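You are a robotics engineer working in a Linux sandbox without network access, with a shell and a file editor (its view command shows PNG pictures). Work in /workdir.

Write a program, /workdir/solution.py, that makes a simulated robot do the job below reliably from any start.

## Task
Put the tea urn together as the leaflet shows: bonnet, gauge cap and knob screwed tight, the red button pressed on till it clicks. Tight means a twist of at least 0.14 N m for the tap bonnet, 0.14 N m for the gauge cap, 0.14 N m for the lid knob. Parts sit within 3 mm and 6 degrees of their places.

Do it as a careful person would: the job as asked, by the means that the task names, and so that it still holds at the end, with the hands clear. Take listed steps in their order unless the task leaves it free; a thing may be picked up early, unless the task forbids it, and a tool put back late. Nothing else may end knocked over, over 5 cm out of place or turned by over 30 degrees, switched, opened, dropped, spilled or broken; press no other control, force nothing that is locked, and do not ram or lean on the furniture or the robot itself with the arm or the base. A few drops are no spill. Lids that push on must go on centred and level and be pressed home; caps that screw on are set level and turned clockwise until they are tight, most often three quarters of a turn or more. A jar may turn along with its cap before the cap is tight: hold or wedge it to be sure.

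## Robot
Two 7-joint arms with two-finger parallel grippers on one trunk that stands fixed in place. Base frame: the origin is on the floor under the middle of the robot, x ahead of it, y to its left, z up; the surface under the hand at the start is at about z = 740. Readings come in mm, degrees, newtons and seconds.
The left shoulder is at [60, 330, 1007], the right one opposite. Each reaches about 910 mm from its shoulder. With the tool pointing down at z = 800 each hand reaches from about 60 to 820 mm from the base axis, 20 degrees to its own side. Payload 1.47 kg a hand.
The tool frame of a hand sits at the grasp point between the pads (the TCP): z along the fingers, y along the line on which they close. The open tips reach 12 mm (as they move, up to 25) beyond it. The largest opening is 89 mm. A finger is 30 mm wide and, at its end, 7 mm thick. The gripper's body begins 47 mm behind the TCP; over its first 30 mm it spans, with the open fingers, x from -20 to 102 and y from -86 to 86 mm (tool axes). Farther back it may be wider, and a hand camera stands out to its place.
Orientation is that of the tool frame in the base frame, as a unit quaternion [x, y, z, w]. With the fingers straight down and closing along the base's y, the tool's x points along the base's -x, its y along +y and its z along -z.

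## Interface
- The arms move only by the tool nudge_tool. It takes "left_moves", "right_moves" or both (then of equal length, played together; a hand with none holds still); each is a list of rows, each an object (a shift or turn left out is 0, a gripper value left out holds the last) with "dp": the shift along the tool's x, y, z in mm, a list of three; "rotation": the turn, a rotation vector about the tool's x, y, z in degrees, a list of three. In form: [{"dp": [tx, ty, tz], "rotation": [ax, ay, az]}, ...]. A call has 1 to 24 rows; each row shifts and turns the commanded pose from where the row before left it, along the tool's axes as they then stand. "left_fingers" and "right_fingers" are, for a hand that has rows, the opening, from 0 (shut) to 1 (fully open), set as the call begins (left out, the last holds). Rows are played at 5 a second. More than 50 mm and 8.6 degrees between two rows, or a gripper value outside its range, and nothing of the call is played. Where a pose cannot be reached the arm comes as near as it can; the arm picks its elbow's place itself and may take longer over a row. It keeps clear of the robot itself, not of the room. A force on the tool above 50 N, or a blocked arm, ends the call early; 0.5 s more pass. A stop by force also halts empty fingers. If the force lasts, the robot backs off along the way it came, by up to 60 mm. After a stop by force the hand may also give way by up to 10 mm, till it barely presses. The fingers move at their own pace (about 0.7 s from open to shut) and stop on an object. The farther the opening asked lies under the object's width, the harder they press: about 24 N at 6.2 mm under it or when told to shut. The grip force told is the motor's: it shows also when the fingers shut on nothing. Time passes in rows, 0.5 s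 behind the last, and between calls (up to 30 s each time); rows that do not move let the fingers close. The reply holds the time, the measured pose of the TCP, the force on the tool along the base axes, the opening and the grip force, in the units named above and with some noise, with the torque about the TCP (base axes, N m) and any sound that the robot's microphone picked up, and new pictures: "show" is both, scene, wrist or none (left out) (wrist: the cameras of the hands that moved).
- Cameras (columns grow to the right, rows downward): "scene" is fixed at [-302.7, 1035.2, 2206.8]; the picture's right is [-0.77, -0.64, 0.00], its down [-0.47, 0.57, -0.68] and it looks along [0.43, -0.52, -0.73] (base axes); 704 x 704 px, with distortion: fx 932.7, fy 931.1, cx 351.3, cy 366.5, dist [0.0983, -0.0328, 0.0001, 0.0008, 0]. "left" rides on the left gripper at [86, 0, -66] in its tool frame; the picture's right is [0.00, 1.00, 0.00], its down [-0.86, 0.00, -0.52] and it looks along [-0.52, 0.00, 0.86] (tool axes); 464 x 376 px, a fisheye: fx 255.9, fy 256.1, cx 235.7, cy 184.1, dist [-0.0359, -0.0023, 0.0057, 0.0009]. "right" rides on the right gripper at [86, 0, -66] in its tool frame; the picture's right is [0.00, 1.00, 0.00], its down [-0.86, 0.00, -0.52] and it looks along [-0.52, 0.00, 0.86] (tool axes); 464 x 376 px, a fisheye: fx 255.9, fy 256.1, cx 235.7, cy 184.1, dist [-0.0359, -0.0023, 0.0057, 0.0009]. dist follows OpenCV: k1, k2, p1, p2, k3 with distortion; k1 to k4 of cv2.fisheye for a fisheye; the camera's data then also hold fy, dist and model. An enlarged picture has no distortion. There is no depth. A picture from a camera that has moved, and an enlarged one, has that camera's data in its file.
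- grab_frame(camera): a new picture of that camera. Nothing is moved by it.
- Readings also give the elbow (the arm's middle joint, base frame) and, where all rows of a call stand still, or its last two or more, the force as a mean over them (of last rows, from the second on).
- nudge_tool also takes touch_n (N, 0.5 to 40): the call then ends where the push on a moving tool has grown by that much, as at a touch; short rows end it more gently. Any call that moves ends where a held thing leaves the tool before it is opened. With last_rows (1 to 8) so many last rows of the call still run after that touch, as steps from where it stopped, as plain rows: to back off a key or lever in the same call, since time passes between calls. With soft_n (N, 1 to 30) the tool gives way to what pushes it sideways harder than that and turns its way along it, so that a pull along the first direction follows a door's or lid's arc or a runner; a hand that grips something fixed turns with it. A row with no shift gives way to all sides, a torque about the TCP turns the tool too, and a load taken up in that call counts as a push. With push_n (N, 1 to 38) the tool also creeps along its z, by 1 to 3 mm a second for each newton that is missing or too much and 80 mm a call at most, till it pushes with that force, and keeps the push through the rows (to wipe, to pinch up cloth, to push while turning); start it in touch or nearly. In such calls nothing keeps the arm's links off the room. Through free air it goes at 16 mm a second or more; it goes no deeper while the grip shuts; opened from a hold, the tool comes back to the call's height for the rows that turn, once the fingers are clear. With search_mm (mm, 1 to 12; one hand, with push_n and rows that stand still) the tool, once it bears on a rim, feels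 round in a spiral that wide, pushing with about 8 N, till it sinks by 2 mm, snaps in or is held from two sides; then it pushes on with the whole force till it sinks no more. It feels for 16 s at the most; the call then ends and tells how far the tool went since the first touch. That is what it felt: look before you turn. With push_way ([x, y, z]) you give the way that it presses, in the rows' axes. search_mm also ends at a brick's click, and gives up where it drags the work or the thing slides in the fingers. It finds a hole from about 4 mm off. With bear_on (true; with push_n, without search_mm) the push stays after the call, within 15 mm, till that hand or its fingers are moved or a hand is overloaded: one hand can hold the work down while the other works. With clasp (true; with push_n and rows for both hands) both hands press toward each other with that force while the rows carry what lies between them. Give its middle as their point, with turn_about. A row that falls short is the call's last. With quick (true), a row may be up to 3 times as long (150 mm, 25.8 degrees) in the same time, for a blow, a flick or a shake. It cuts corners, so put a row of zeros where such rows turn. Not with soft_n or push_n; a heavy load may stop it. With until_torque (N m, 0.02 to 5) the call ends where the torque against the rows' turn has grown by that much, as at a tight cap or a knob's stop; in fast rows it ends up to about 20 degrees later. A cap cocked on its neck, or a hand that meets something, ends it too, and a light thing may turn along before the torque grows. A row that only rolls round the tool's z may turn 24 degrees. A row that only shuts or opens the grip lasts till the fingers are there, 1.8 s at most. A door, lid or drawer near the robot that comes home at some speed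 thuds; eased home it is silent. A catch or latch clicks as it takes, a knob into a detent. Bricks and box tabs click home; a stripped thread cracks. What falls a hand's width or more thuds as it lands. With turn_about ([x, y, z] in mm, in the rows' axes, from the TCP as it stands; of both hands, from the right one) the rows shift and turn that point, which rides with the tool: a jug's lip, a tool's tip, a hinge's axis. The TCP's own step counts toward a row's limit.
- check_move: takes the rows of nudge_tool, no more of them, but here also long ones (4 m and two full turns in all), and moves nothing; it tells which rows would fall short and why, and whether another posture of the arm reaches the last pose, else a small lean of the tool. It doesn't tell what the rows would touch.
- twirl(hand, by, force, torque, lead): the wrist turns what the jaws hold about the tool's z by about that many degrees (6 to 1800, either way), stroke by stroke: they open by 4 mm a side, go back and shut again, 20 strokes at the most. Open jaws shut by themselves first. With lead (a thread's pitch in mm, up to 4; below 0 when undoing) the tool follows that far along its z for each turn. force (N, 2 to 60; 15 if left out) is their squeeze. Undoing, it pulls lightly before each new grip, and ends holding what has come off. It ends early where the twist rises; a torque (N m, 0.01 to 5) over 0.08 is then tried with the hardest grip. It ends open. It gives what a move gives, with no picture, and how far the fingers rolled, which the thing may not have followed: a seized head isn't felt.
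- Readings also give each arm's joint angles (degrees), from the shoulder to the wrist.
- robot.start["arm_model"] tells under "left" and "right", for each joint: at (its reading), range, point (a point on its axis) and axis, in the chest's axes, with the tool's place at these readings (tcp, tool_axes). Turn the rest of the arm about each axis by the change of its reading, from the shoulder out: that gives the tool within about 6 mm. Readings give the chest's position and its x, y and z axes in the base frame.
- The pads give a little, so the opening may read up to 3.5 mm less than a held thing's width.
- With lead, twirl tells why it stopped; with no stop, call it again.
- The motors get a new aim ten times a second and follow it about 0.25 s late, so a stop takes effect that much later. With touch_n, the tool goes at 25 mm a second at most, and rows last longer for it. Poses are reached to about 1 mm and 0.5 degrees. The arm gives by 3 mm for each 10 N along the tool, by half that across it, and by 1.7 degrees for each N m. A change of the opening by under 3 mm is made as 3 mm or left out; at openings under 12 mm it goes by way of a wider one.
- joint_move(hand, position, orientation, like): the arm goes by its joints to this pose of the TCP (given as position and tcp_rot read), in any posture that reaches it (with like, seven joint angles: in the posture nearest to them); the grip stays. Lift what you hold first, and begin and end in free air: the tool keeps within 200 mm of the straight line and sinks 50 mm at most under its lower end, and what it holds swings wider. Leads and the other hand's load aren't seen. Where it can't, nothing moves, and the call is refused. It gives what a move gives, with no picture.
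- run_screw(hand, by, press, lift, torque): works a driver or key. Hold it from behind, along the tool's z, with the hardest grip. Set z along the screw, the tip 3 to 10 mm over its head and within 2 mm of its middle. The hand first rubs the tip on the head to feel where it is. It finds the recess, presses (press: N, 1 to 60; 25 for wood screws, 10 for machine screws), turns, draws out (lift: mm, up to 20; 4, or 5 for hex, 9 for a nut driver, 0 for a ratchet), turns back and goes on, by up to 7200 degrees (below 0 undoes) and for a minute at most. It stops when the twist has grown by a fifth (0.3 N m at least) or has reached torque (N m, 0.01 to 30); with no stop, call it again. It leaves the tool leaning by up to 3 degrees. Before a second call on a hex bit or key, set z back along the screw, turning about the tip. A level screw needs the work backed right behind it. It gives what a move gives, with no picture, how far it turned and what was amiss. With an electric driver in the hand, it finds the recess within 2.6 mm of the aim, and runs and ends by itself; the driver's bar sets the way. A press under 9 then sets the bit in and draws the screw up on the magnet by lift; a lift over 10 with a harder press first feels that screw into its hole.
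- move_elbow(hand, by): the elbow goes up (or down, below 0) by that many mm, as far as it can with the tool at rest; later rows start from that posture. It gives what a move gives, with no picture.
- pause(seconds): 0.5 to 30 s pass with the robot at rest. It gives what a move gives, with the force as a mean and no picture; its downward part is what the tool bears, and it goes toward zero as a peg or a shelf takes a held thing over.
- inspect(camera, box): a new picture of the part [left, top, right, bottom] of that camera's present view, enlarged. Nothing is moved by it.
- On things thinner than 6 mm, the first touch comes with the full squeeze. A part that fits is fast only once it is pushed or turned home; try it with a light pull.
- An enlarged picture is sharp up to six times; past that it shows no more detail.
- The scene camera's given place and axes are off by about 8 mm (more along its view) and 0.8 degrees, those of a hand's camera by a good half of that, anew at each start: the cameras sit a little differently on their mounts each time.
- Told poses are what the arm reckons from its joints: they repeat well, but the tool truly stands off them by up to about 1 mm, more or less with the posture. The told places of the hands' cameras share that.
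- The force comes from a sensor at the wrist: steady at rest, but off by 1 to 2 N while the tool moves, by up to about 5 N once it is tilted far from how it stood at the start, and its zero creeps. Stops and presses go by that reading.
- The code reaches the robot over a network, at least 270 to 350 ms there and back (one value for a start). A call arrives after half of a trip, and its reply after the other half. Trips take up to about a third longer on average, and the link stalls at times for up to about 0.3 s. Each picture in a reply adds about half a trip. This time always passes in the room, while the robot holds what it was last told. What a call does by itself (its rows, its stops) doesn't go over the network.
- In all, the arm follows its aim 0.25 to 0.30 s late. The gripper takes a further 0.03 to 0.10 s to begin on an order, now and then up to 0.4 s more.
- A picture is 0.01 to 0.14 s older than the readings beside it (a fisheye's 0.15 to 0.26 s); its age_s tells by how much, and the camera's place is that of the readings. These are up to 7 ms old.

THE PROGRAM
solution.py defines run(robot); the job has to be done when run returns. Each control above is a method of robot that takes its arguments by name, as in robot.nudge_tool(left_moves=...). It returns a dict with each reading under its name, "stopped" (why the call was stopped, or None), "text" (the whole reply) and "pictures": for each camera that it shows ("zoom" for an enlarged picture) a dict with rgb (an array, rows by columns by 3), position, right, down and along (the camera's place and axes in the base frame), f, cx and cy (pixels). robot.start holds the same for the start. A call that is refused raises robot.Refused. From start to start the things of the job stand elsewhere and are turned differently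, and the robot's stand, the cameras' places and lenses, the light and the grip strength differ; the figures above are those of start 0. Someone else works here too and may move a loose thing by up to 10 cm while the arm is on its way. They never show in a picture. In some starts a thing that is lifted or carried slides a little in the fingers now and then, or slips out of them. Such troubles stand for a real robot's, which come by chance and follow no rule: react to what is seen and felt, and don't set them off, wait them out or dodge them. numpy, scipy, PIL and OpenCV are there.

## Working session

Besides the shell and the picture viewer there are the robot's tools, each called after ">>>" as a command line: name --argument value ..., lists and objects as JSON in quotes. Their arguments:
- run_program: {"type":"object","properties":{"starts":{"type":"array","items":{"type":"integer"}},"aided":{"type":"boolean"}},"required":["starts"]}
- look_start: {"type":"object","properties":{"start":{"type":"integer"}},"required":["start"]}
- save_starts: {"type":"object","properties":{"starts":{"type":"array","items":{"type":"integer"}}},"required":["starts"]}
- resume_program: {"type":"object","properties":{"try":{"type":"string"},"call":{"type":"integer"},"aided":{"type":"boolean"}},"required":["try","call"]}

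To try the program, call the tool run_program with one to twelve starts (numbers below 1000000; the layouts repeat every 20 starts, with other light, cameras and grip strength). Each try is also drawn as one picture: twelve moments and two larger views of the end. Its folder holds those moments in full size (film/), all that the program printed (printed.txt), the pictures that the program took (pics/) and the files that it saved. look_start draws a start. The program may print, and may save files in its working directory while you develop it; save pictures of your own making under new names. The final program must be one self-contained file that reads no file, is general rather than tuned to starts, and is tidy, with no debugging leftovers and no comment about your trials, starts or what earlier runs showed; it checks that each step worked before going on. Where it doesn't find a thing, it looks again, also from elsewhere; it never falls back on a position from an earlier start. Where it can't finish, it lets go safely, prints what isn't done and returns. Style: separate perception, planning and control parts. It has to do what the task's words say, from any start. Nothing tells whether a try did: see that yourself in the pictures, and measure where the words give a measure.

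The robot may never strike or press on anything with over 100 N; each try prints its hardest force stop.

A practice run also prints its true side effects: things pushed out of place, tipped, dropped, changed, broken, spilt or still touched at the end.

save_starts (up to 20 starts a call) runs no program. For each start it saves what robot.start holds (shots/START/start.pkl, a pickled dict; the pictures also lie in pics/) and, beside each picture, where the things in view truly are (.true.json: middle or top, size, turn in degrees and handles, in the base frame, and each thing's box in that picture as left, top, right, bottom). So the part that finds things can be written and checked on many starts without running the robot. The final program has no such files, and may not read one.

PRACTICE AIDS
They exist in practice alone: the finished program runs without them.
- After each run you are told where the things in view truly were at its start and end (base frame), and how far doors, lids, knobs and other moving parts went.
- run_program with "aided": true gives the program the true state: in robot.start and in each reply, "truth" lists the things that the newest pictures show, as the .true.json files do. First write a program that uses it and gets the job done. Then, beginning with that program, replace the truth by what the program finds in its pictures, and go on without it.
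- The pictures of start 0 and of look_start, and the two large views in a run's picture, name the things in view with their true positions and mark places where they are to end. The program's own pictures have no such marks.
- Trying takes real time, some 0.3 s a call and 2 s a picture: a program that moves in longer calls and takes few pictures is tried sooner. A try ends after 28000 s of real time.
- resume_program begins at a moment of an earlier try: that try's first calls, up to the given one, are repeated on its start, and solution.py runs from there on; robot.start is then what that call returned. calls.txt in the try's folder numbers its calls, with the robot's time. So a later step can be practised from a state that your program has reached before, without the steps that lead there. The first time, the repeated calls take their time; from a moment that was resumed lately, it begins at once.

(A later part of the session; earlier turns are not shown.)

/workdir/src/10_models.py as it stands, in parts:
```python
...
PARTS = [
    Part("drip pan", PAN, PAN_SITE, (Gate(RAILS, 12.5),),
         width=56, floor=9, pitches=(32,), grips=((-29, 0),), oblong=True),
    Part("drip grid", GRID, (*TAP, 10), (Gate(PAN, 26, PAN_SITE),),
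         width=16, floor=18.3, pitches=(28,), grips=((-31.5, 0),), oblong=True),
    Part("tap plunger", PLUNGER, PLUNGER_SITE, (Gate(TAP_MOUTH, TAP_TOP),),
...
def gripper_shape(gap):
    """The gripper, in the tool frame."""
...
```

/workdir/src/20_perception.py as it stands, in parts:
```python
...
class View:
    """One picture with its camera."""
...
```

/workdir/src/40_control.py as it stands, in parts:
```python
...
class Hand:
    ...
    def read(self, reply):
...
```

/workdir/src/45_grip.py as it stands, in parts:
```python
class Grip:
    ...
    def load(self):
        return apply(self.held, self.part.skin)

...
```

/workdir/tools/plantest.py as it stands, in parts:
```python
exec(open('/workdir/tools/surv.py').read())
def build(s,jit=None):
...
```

```bash
cd /workdir && cat tools/off.py tools/surv.py tools/dev.sh tools/mont.py; cat exp/dev.py exp/f1.py
```

```text
import sys; sys.path.insert(0,'/workdir/tools')
from common import *
import time
for f in sorted(glob.glob('/workdir/src/[0-3]*.py')): exec(open(f).read())
np.set_printoptions(precision=2,suppress=True,linewidth=170)
def saved(run,k):
    """view, prior pose, result pose of fit k of a run"""
    d=glob.glob(f'/workdir/runs/{run}*')[0]; f=glob.glob(f'{d}/fit_*_{k}.pkl')[0]
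    vs,pose,out,spread=pickle.load(open(f,'rb')); s=vs[0]
    for j in sorted(glob.glob(f'{d}/pics/*.json')):
        c=json.load(open(j))
        if 'f' in c and abs(c['f']-s['focal'][0])<.01 and abs(c['cx']-s['centre'][0])<.01 and norm(np.array(c['position'])-s['told'][:3,3])<4: break
    else: raise Exception('no pic')
    tool=s['blockers'][0]; v=View(load(j[:-5]),s['told'][:3,3],inverse(s['told'])@s['pose']); v.pose=s['pose']; v.tool=tool; v.file=j
    return v,pose,out
def overlay(items,out='/workdir/view/a.png',cols=4,k=1.0):
    ims=[]
    for v,sh,po in items:
        im=cv2.resize(np.sqrt(v.rgb[:,:,::-1]*255.).astype(np.uint8),None,fx=k,fy=k)
        for u in v.project(apply(po,v.edge_points(sh,po)[:,:3])): cv2.circle(im,tuple((((u+.5)*k-.5)*16).astype(int)),12,(0,0,255) if v.rgb[...,0].mean()<v.rgb[...,2].mean() else (0,255,0),-1,16,4)
        n=int(464*k); b=np.zeros((n,n,3),np.uint8); b[:im.shape[0],:im.shape[1]]=im[:n,:n]; ims.append(b)
    while len(ims)%cols: ims.append(ims[0]*0)
    cv2.imwrite(out,np.vstack([np.hstack(ims[i:i+cols]) for i in range(0,len(ims),cols)]))
def dims(name,make,d0,groups,prior=3.,reaches=(12,8,6,4,3,2,2,1.5,1.5)):
    """groups: list of (view,pose); each has free x,y"""
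    keys=list(d0); d=dict(d0); P=[p for _,p in groups]
    for reach in reaches:
        O=[];J=[];W=[]
        for gi,(v,_) in enumerate(groups):
            eye=apply(inverse(P[gi]),place_of(v.pose)); sh=make(**d); rows=sh.outline(eye)
            ok=v.inside(v.project(apply(P[gi],rows[:,:3])))&~sh.hides(rows[:,:3],eye)
            for b,w in v.blockers: ok&=~b.hides(apply(inverse(w)@P[gi],rows[:,:3]),apply(inverse(w),place_of(v.pose)))
            pr=lambda r,po:v.project(apply(po,r))/v.grain
            u=pr(rows[ok,:3],P[gi]); n=unit(pr(rows[ok,:3]+.1*rows[ok,3:],P[gi])-u)[:,::-1]*(1,-1)
            o,s=v.nearest_edges(u*v.grain,n,reach); j=np.zeros((len(u),len(keys)+2*len(groups)))
            for i,k in enumerate(keys):
                for e in (1e-3,-1e-3):
                    r2=make(**{**d,k:d[k]+e}).outline(eye)
                    if len(r2)==len(rows): break
                j[:,i]=np.clip(((pr(r2[ok,:3],P[gi])-u)*n).sum(1)/e,-30,30)
            for i,dl in enumerate((shift(x=.01),shift(y=.01))): j[:,len(keys)+2*gi+i]=((pr(rows[ok,:3],P[gi]@dl)-u)*n).sum(1)/.01
            O.append(o);J.append(j);W.append(np.clip(s/3-.6,0,1))
        O,J,W=np.concatenate(O),np.vstack(J),np.concatenate(W); st=np.zeros(J.shape[1])
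        for _ in range(6):
            m=O-J@st; w=W/(1+(m/(.25*reach))**2)**2; st=np.linalg.solve(J.T@(J*w[:,None])+np.eye(len(st))*prior,J.T@(w*O))
        for i,k in enumerate(keys): d[k]+=st[i]
        for gi in range(len(groups)): s=st[len(keys)+2*gi:]; P[gi]=P[gi]@shift(s[0],s[1])
    print(name,' '.join('%s=%.2f'%kv for kv in d.items()),'sup %.2f'%np.mean(W*(abs(m)<.9)),[place_of(p) for p in P])
    return [(v,make(**d),p) for (v,_),p in zip(groups,P)]
def log(*a): pass
exec(open('/workdir/tools/off.py').read())
CAMR=np.array([[0,1,0],[-.857,0,-.515],[-.515,0,.857]]).T; CAMR=Rotation.from_matrix(CAMR).as_matrix()
CAMERA_PLACE=np.array([86.,0,-66])
def truth(s):
    T={}
    for c in ('scene','left','right'):
        for t in json.load(open(f'/workdir/shots/{s%20}/pics/000_{c}.true.json'))['things']: T[t['name']]=t
    return T
def loadview(f,gap=88.8):
    c=load(f); C=shift(*c['position']); C[:3,:3]=Rotation.from_matrix(np.stack([c[k] for k in ('right','down','along')],1)).as_matrix()
    M=shift(*CAMERA_PLACE); M[:3,:3]=CAMR; tool=C@inverse(M)
    v=View(c,c['position'],np.eye(4),[(gripper_shape(gap),tool)]); v.file=f; return v
def runviews(d):
    return {s:[loadview(f[:-5]) for f in sorted(glob.glob(f'{d}/pics/*_{s}.json'))[1:9]] for s in ('left','right')}
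import zlib,base64
def state(d): return pickle.loads(zlib.decompress(base64.b64decode(open(sorted(glob.glob(d+'/state_*'))[0]).read())))
def surveyed(d,n=6):
    st=state(d); V=[]
    for side in ('right','left'):
        for f in sorted(glob.glob(f'{d}/pics/*_{side}.json'))[1:1+n]:
            v=loadview(f[:-5]); v.pose=v.told@st['hands'][side][0]; v.blockers.append((URN,st['urn'])); V.append(v)
    return st,V
#!/bin/bash
# dev.sh main.py [state.b64]
cd /workdir; cat src/[0-9]*.py exp/dev.py > solution.py
[ -n "$2" ] && echo "STATE='$(cat $2)'" >> solution.py
cat $1 >> solution.py; python3 -m py_compile solution.py; date
#!/usr/bin/env python3
"""mont.py out cols size files..."""
import sys,cv2,numpy as np,os
out,cols,size=sys.argv[1],int(sys.argv[2]),int(sys.argv[3])
ims=[]
for f in sys.argv[4:]:
    a=cv2.imread(f); h,w=a.shape[:2]; k=size/max(h,w)
    a=cv2.resize(a,(int(w*k),int(h*k)),interpolation=cv2.INTER_AREA if k<1 else cv2.INTER_CUBIC)
    if os.environ.get('ROT'): a=a[::-1,::-1].copy()
    if os.environ.get('GAMMA'): a=(255*(a/255.)**float(os.environ['GAMMA'])).astype(np.uint8)
    b=np.zeros((size,size,3),np.uint8); b[:a.shape[0],:a.shape[1]]=a
    cv2.putText(b,os.path.basename(f)[:-4],(4,16),0,0.5,(0,255,255),1); ims.append(b)
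while len(ims)%cols: ims.append(np.zeros((size,size,3),np.uint8))
cv2.imwrite(out,np.vstack([np.hstack(ims[i:i+cols]) for i in range(0,len(ims),cols)]))


# ---------------- development wrapper (never part of the final file) ----------------
import pickle, base64, time, os, traceback
np.set_printoptions(precision=2, suppress=True, linewidth=170)
LOG = open('log.txt', 'w')
def log(*a): print(*a, file=LOG, flush=True)
class Tracer:
    def __init__(s, robot, start=None, n=0):
        s.robot, s.Refused, s.n, s.truth = robot, robot.Refused, n, {}
        s.start = dict(robot.start)
        if start:
            for k in ('arm_model', 'pictures'): s.start[k] = start[k]
            s.first = start
        else: s.first = robot.start
        s.note(robot.start)
    def note(s, r):
        t = r.get('truth') or []
        for x in (t['things'] if isinstance(t, dict) else t): s.truth[x['name']] = dict(x, n=s.n)
    def __getattr__(s, name):
        def f(**k):
            s.n += 1
            try: r = getattr(s.robot, name)(**k)
            except s.robot.Refused as e:
                log('#%d' % s.n, name, 'REFUSED', e); raise
            s.note(r)
            side = k.get('hand') or k.get('camera') or ('left' if 'left_moves' in k else 'right' if 'right_moves' in k else getattr(s, 'side', 'left'))
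            s.side = side if side != 'scene' else s.side
            if name in ('inspect', 'grab_frame', 'check_move'): log('#%d' % s.n, name, side, r['text'][:300] if name == 'check_move' else '')
            else:
                g = lambda q: np.array(r[side + '_' + q])
                o = {a: (np.round(b, 2).tolist() if not isinstance(b, (str, bool)) else b) for a, b in k.items() if not a.endswith('_moves') and a not in ('position', 'orientation', 'like', 'hand')}
                snd = [x for x in r['text'].replace('\n', ' ').split('. ') if any(w in x.lower() for w in ('sound', 'click', 'thud', 'crack', 'microphone', 'felt', 'short'))]
                R = Rotation.from_quat(g('tcp_rot')).as_matrix()
                log('#%d %.0fs' % (s.n, r['clock']), name[:5], side[0], len(k.get(side + '_moves', [])), o or '', 'p', g('position'), 'yaw %.1f' % wrap(yaw_of(R) + 180), 'f', g('contact_force'), 'm', g('moment'), 'gap', g('finger_gap'), g('finger_force'), ('STOP ' + str(r['stopped'])[8:].replace('the commanded pose now lies on the row', '').replace('the force on the tool changed by as much as was asked', 'touch')[:90]) if r['stopped'] else '')
                odd = [x for x in r['text'].split('\n') if not x.startswith(('left', 'right', 'chest', 'clock', 'stopped'))]
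                if odd: log('    TEXT', odd)
            return r
        return f
TR = [None]
def draw(view, shape, pose, tag):
    k = 1.5; im = cv2.resize(np.sqrt(view.rgb[:, :, ::-1] * 255.).astype(np.uint8), None, fx=k, fy=k)
    for u in view.project(apply(pose, view.edge_points(shape, pose)[:, :3])): cv2.circle(im, tuple((((u + .5) * k - .5) * 16).astype(int)), 14, (0, 0, 255), -1, 16, 4)
    cv2.imwrite('fit_%03d_%s.jpg' % (TR[0].n, tag), im)
_refine = refine; _count = [0]
def refine(views, shape, pose, spread, *a, **k):
    out, sup = _refine(views, shape, pose, spread, *a, **k); d = inverse(pose) @ out; _count[0] += 1
    log('   fit', _count[0], 'at', place_of(out), 'd', place_of(d), rotation_of(d), 'sup %.2f' % sup)
    if len(views) <= 2:
        draw(views[0], shape, out, str(_count[0]))
        pickle.dump(([dict(v.__dict__, image=None, rgb=None, blockers=[p for _, p in v.blockers]) for v in views], pose, out, spread), open('fit_%03d_%d.pkl' % (TR[0].n, _count[0]), 'wb'))
    return out, sup
def snapshot(job, tag):
    named = lambda d: {p.name: v for p, v in d.items()}
    first = {'arm_model': TR[0].first['arm_model'], 'pictures': {k: dict(v, rgb=np.zeros((376, 464, 3), np.uint8)) for k, v in TR[0].first['pictures'].items() if k != 'scene'}}
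    g = lambda q: q and (q.gaps[::6, ::6].clip(-120, 120).astype(np.int8), q.corner, 6 * q.step)
    st = dict(n=TR[0].n, start=first, urn=job.room.urn, loose=named(job.room.loose), fitted=[p.name for p in job.room.fitted], truth=TR[0].truth, side=job.hand.side,
              hands={k: (h.mount, h.camera) for k, h in job.hands.items()}, holder=job.room.holder, clutter=g(job.room.clutter), brink=g(job.room.brink))
    import zlib; open('state_%03d_%s.b64' % (TR[0].n, tag.replace(' ', '_')), 'wb').write(base64.b64encode(zlib.compress(pickle.dumps(st))))
    log('=== state', TR[0].n, tag, 'cpu %.0f' % time.process_time())
def restore(robot):
    import zlib; st = pickle.loads(zlib.decompress(base64.b64decode(STATE)))
    TR[0] = Tracer(robot, st['start'], st['n']); TR[0].truth = {**st['truth'], **TR[0].truth}
    job = Job(TR[0]); by = {p.name: p for p in PARTS}; room = job.room
    room.urn = st['urn']; room.loose = {by[k]: v for k, v in st['loose'].items()}; room.fitted = [by[k] for k in st['fitted']]
    room.clutter, room.brink = (st[k] and Ground(st[k][0].astype(float), *st[k][1:]) for k in ('clutter', 'brink')); room.holder = st['holder']
    job.calibrated = set(job.hands) if room.urn is not None else set(); job.hand = job.hands[st['side']]
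    for k, h in job.hands.items(): h.mount, h.camera = st['hands'][k]
    return job
CUR = [None]
def tlog(tag, part):
    t = TR[0].truth.get(part.name)
    if t: log('   TRUTH', tag, part.name, t['centre'], 'z', t.get('foot_top_z'), 'tilt', t.get('tilt'), 'yaw', t.get('yaw'), 'age', TR[0].n - t['n'])
def wrap_method(cls, name, before=None, after=None):
    old = getattr(cls, name)
    def new(self, *a, **k):
        if before: before(self, *a, **k)
        try: return old(self, *a, **k)
        finally:
            if after: after(self, *a, **k)
    setattr(cls, name, new)
def _begin(job, part):
    CUR[0] = part
    if job.room.urn is not None: snapshot(job, part.name)
wrap_method(Job, 'work_on', before=_begin)
wrap_method(Job, 'survey', after=lambda job: snapshot(job, 'surveyed'))
wrap_method(Job, 'locate', after=lambda job, part: tlog('look', part))
wrap_method(Job, 'check', after=lambda job, part: tlog('end', part))
wrap_method(Job, 'line_up', after=lambda job: (tlog('hover', CUR[0]), log('   held', apply(job.grip.pose, (0, 0, CUR[0].height / 2)), 'tilt %.1f' % tilt_of(job.grip.pose))))
def true_pose(part):
    t = TR[0].truth[part.name]; return shift(*t['centre'][:2], 740 + part.stands) @ turn(z=t['yaw'] + 90)
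def peek(job, point, half=60, tag=''):
    c = TR[0].first['pictures'].get('scene') or SCENE
    if c is None: return
    X = np.array([(np.array(point) - c['position']) @ np.array(c[k]) for k in ('right', 'down', 'along')]); u = X[:2] / X[2]; u = u * (1 + c['dist'][0] * (u @ u)) * c['f'] + [c['cx'], c['cy']]
    h = half * c['f'] / X[2]; u = np.clip(u, h, 704 - h)
    TR[0].inspect(camera='scene', box=[float(a) for a in (*(u - h), *(u + h))])

SCENE = None

GROUPS = [PARTS[:2], PARTS[2:6], PARTS[6:8], PARTS[8:]]
ATTEMPTS = 4
class Dropped(Exception): pass
_recover = Job.recover
def recover(job):
    g = job.grip
    if g is not None and job.hand.gap < 2.5:
        log('DROP', g.part.name, place_of(job.hand.pose)); job.hand.rest(3); job.grip = None; job.hand.set_fingers(40); raise Dropped
    _recover(job)
Job.recover = recover
def run(robot):
    if 'STATE' in globals(): job = restore(robot)
    else: TR[0] = Tracer(robot); job = Job(TR[0])
    for hand in job.hands.values(): hand.rise_to(TABLE + 390) if 'STATE' not in globals() else None
    for group in GROUPS:
        for part in group:
            if part in job.room.fitted: continue
            try: job.work_on(part)
            except Exception as e:
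                log(traceback.format_exc()); print('SKIP', part.name, repr(e)[:100])
                if part not in (TAP_SPRING, LEAF_BASKET, FILTER_DISC, SPREADER): break
    try: job.finish()
    except Exception: log(traceback.format_exc())
    snapshot(job, 'end'); print('fitted', len(job.room.fitted))
```

```bash
cd /workdir && cat > tools/drops.py <<'E'
exec(open('/workdir/tools/surv.py').read())
BY={p.name:p for p in PARTS}
def mkview(d,gap=88.8):
    v=View.__new__(View); v.__dict__.update(d); v.blockers=[(gripper_shape(gap),d['blockers'][0])]
    v.image=cv2.GaussianBlur(np.sqrt(v.rgb.astype(np.float32)*255),(0,0),0.75*v.grain); return v
REC={}
for f in sorted(glob.glob('/workdir/runs/021_start*/drops.pkl')):
    for k,r in enumerate(pickle.load(open(f,'rb'))): REC['%s/%d'%(f.split('start')[1][:2],k)]=r
def sheet(keys,cols=6,size=260,out='/workdir/view/a.png',n=3):
    ims=[]
    for k in keys:
        r=REC[k]
        for i in range(n):
            b=np.zeros((size,size,3),np.uint8)
            if i<len(r['views']):
                b=cv2.resize(np.sqrt(r['views'][i]['rgb'][:,:,::-1]*255.).astype(np.uint8),(size,size),interpolation=cv2.INTER_AREA)
            cv2.putText(b,'%s t%d'%(k,r['truth']['tilt']),(3,14),0,.5,(0,255,255),1); ims.append(b)
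    while len(ims)%cols: ims.append(ims[0]*0)
    cv2.imwrite(out,np.vstack([np.hstack(ims[i:i+cols]) for i in range(0,len(ims),cols)]))
E
python3 - <<'E'
exec(open('/workdir/tools/drops.py').read())
print(REC['23/8']['truth'],REC['21/9']['truth'],REC['20/11']['truth'])
sheet(['23/8','24/7','23/7','25/7','30/7','20/5','23/2','26/2','30/12','25/12'])
E
```

```text
{'name': 'tap bonnet', 'centre': [350.0, -248.0, 748.0], 'size': [34.0, 34.0, 16.0], 'yaw': -137.0, 'tilt': 180, 'foot_top_z': [740.0, 756.0], 'n': 364} {'name': 'drip grid', 'centre': [454.0, 548.0, 756.0], 'size': [48.0, 67.0, 27.0], 'yaw': 39.0, 'tilt': 141, 'foot_top_z': [730.0, 781.0], 'n': 434} {'name': 'tap plunger', 'centre': [438.0, 449.0, 747.0], 'size': [16.0, 16.0, 46.0], 'yaw': -69.0, 'tilt': 97, 'foot_top_z': [735.0, 759.0], 'n': 497}
```

View /workdir/view/a.png

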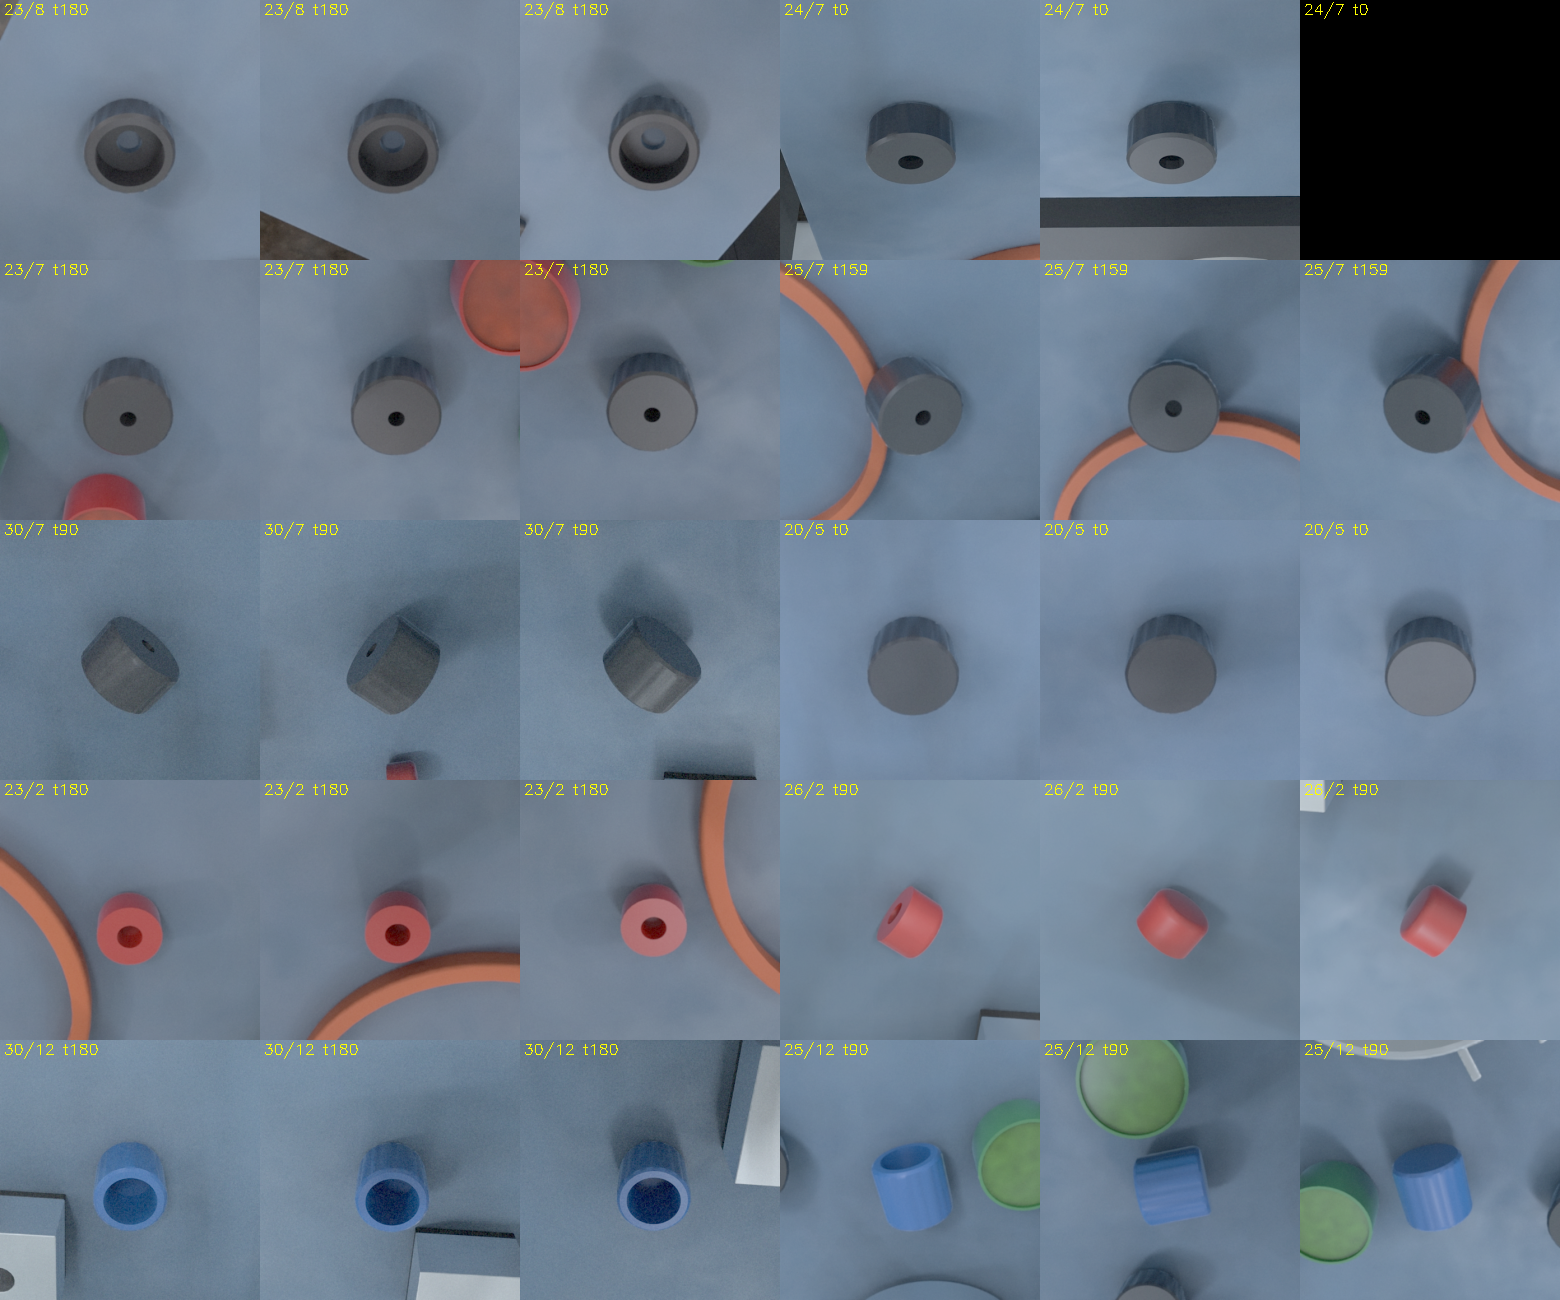

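```bash
cd /workdir && python3 - <<'E'
exec(open('/workdir/tools/drops.py').read())
sheet(['22/0','24/0','20/9','21/9','20/11','23/13','20/3','22/5','20/2','24/3','23/14','27/13'],size=250)
E
```

```text
(no output)
```

View /workdir/view/a.png

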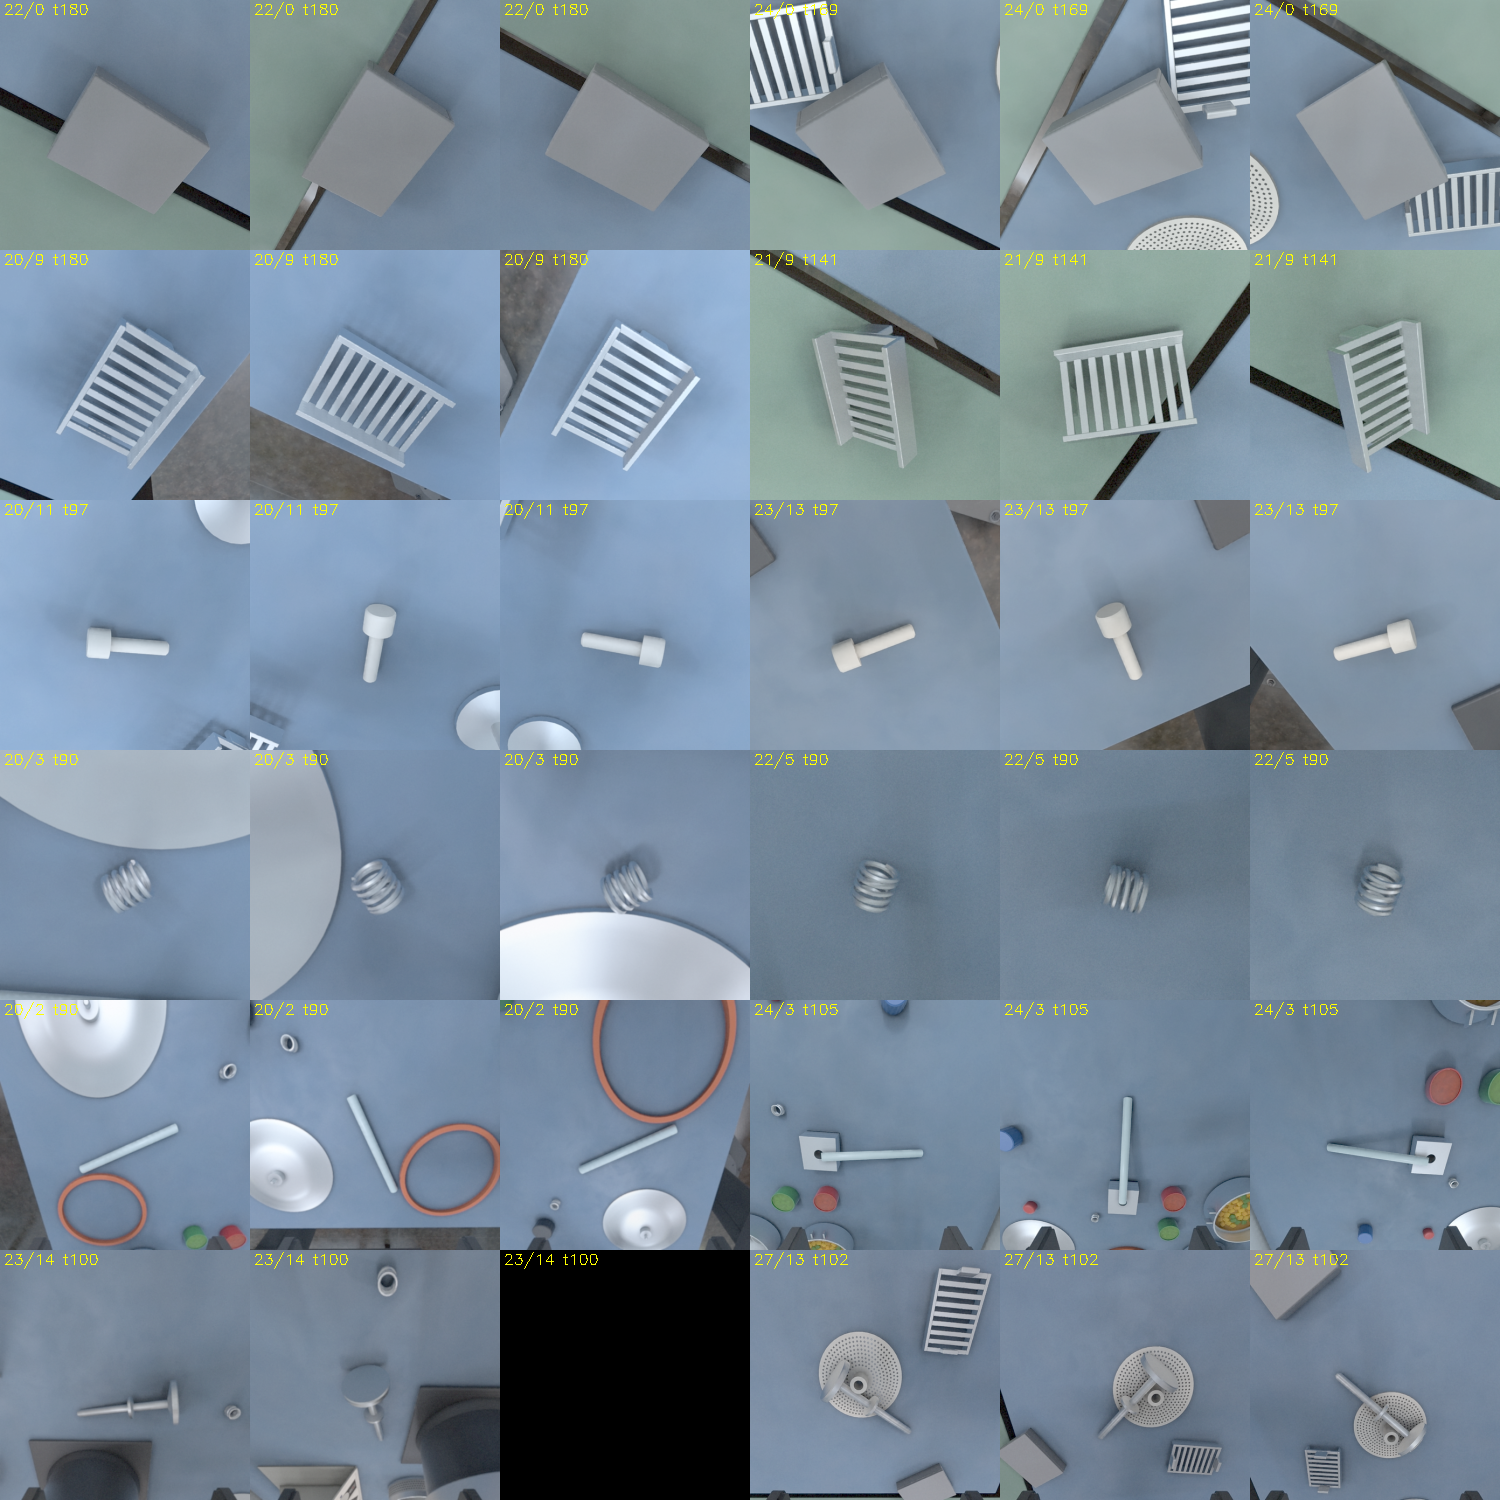

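```bash
cd /workdir && for d in runs/019_start* runs/020_start*; do grep -n -B6 "^DROP " $d/log.txt | grep -v "fit \|TRUTH\|TEXT\|TROUBLE\|^--" | cut -c1-150 | sed "s/yaw.*gap/ gap/; s/^[0-9]*[-:]//" | tail -14 | sed "s|^|${d: -2} |"; done | cut -c1-130 | head -90
```

```text
20 #407 761s nudge l 16 {'touch_n': 4.0} p [643.9 321.  798.9]  gap 24.8 0.0 
20 #408 763s nudge l 1 {'left_fingers': 0.0} p [643.5 320.9 798.8]  gap 5.2 25.9 
20    gap 5.2 25.9 [-0.3  0.5 -0.9]
20 #409 764s nudge l 5  p [643.7 320.8 852.3]  gap 0.0 22.3 STOP in row 5 (left hand): the held th
20 DROP leaf basket [643.7 320.8 852.3]
20 #624 1230s nudge r 16 {'touch_n': 4.0} p [ 389.5 -485.6  768.4]  gap 29.3 0.1 
20 #625 1231s nudge r 1 {'right_fingers': 0.0} p [ 389.5 -485.6  768.5]  gap 0.0 20.7 
20    gap 0.0 20.7 [0.  0.4 0.1]
20 DROP sealing ring [ 389.5 -485.6  768.5]
22    gap 7.9 24.1 [0.1 0.1 0.6]
22 #213 422s nudge l 3  p [397.2 183.1 840.5]  gap 7.9 24.3 
22 #214 424s nudge l 6  p [ 397.3  183.4 1092.6]  gap 7.9 23.6 
22 #215 426s joint l 0  p [ 408.   150.6 1090.4]  gap 0.0 19.2 STOP (left hand): the held thing lef
22 DROP tap plunger [ 408.   150.6 1090.4]
24 #86 159s nudge l 1  p [680.2 -29.3 950.8]  gap 56.2 20.4 
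24 #87 160s nudge l 1  p [679.9 -29.7 921.2]  gap 56.2 20.5 
24 #88 161s nudge l 1  p [681.6 -29.2 896.2]  gap 56.2 20.3 
24 #89 162s nudge l 1  p [679.3 -29.5 891.2]  gap 0.0 17.6 STOP in row 1 (left hand): the held thing
24 DROP drip pan [679.3 -29.5 891.2]
24 #123 223s nudge r 9 {'touch_n': 4.0} p [ 509.1 -417.4  772.6]  gap 34.3 0.0 
24 #124 224s nudge r 1 {'right_fingers': 0.0} p [ 509.  -417.4  772.6]  gap 14.8 21.1 
24    gap 14.8 21.1 [-0.2  0.3  0.2]
24 #125 226s nudge r 3  p [ 508.2 -417.3  805.5]  gap 14.8 21.2 
24 #126 227s nudge r 6  p [ 509.7 -417.5  830.4]  gap 0.0 16.6 STOP in row 1 (right hand): the held
24 DROP tap spring [ 509.7 -417.5  830.4]
29 #74 141s nudge l 15 {'touch_n': 4.0} p [535.2 448.9 773.5]  gap 75.9 0.1 
29 #75 143s nudge l 1 {'left_fingers': 0.0} p [535.2 448.9 773.8]  gap 0.0 15.9 
29    gap 0.0 15.9 [0.6 0.7 0.6]
29 DROP drip pan [535.2 448.9 773.8]
34 #99 182s nudge l 13 {'touch_n': 4.0} p [404.8 505.1 787.4]  gap 35.9 0.0 
34 #100 183s nudge l 1 {'left_fingers': 0.0} p [404.8 505.1 787.6]  gap 15.9 28.2 
34    gap 15.9 28.2 [ 0.6 -1.1  0.7]
34 #101 185s nudge l 4  p [404.8 505.3 843. ]  gap 0.0 22.6 STOP in row 4 (left hand): the held th
34 DROP drip grid [404.8 505.3 843. ]
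34 #371 708s nudge l 14 {'touch_n': 4.0} p [370.7 201.2 867.7]  gap 28.9 0.1 
34 #372 709s nudge l 1 {'left_fingers': 0.0} p [370.6 201.2 867.6]  gap 8.9 27.5 
34    gap 8.9 27.5 [-0.2 -0.4  0.9]
34 #373 711s nudge l 4  p [369.8 201.3 926.2]  gap 0.0 23.7 STOP in row 4 (left hand): the held thing 
34 DROP pump stem [369.8 201.3 926.2]
35 #492 940s nudge l 14 {'touch_n': 4.0} p [392.3 182.5 864.8]  gap 28.4 0.0 
35 #493 942s nudge l 1 {'left_fingers': 0.0} p [392.4 182.5 865. ]  gap 8.6 28.2 
35    gap 8.6 28.2 [ 0.8 -1.  -0.6]
35 #494 944s nudge l 4  p [392.4 182.3 921.5]  gap 0.0 22.6 STOP in row 4 (left hand): the held thing 
35 DROP pump stem [392.4 182.3 921.5]
36 #395 803s nudge l 16 {'touch_n': 4.0} p [318.7 217.2 770.3]  gap 38.0 0.0 
36 #396 804s nudge l 1 {'left_fingers': 0.0} p [318.7 217.1 770.4]  gap 17.9 19.6 
36    gap 17.9 19.6 [0.6 0.1 0.5]
36 #397 806s nudge l 5  p [318.4 216.9 836.7]  gap 17.9 19.9 
36 #398 808s nudge l 6  p [319.1 216.8 955.1]  gap 0.0 16.1 STOP in row 4 (left hand): the held thing 
36 DROP water spreader [319.1 216.8 955.1]
38 #99 192s nudge l 13 {'touch_n': 4.0} p [301.1 234.3 783.4]  gap 36.1 0.0 
38 #100 193s nudge l 1 {'left_fingers': 0.0} p [301.1 234.3 783.5]  gap 16.0 27.0 
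38    gap 16.0 27.0 [-0.1  0.1  0. ]
38 #101 194s nudge l 4  p [300.3 234.5 835.7]  gap 0.0 22.0 STOP in row 4 (left hand): the held thi
38 DROP drip grid [300.3 234.5 835.7]
38 #405 806s nudge r 16 {'touch_n': 4.0} p [ 393.7 -399.9  768.5]  gap 28.9 0.1 
38 #406 808s nudge r 1 {'right_fingers': 0.0} p [ 393.7 -400.   768.6]  gap 8.7 27.1 
38    gap 8.7 27.1 [-0.5  0.3  0. ]
38 #407 810s nudge r 5  p [ 393.5 -399.1  825.4]  gap 0.0 21.5 STOP in row 4 (right hand): the hel
38 DROP sealing ring [ 393.5 -399.1  825.4]
```

```bash
cd /workdir && rm -rf src_old5 && cp -r src src_old5 && cat tools/sub.py && python3 - <<'E'
exec(open('/workdir/tools/drops.py').read())
ims=[]
for k,i in (('22/5',1),('20/3',0),('21/4',0),('27/5',1),('20/9',1),('28/11',0),('23/14',0),('26/14',1)):
    a=np.sqrt(REC[k]['views'][i]['rgb'][:,:,::-1]*255.).astype(np.uint8); n=a.shape[0]; c=n//2; h=n//6 if len(ims)<4 else int(n/2.8)
    ims.append(cv2.resize(a[c-h:c+h,c-h:c+h],(380,380),interpolation=cv2.INTER_CUBIC))
print(n)
cv2.imwrite('view/a.png',np.vstack([np.hstack(ims[:4]),np.hstack(ims[4:])]))
E
```

```text
def sub(f,a,b):
    import glob
    f=glob.glob(f'/workdir/src/{f}*')[0] if not f.startswith('/') else f
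    s=open(f).read(); assert s.count(a)==1,(f,a,s.count(a)); open(f,'w').write(s.replace(a,b))
def cut(f,a,b,new):
    """replace from marker a up to (not including) marker b"""
    import glob
    f=glob.glob(f'/workdir/src/{f}*')[0] if not f.startswith('/') else f
    s=open(f).read(); assert s.count(a)==1,(f,a,s.count(a)); i=s.index(a); j=len(s) if b is None else s.index(b,i+1); open(f,'w').write(s[:i]+new+s[j:])
464
```

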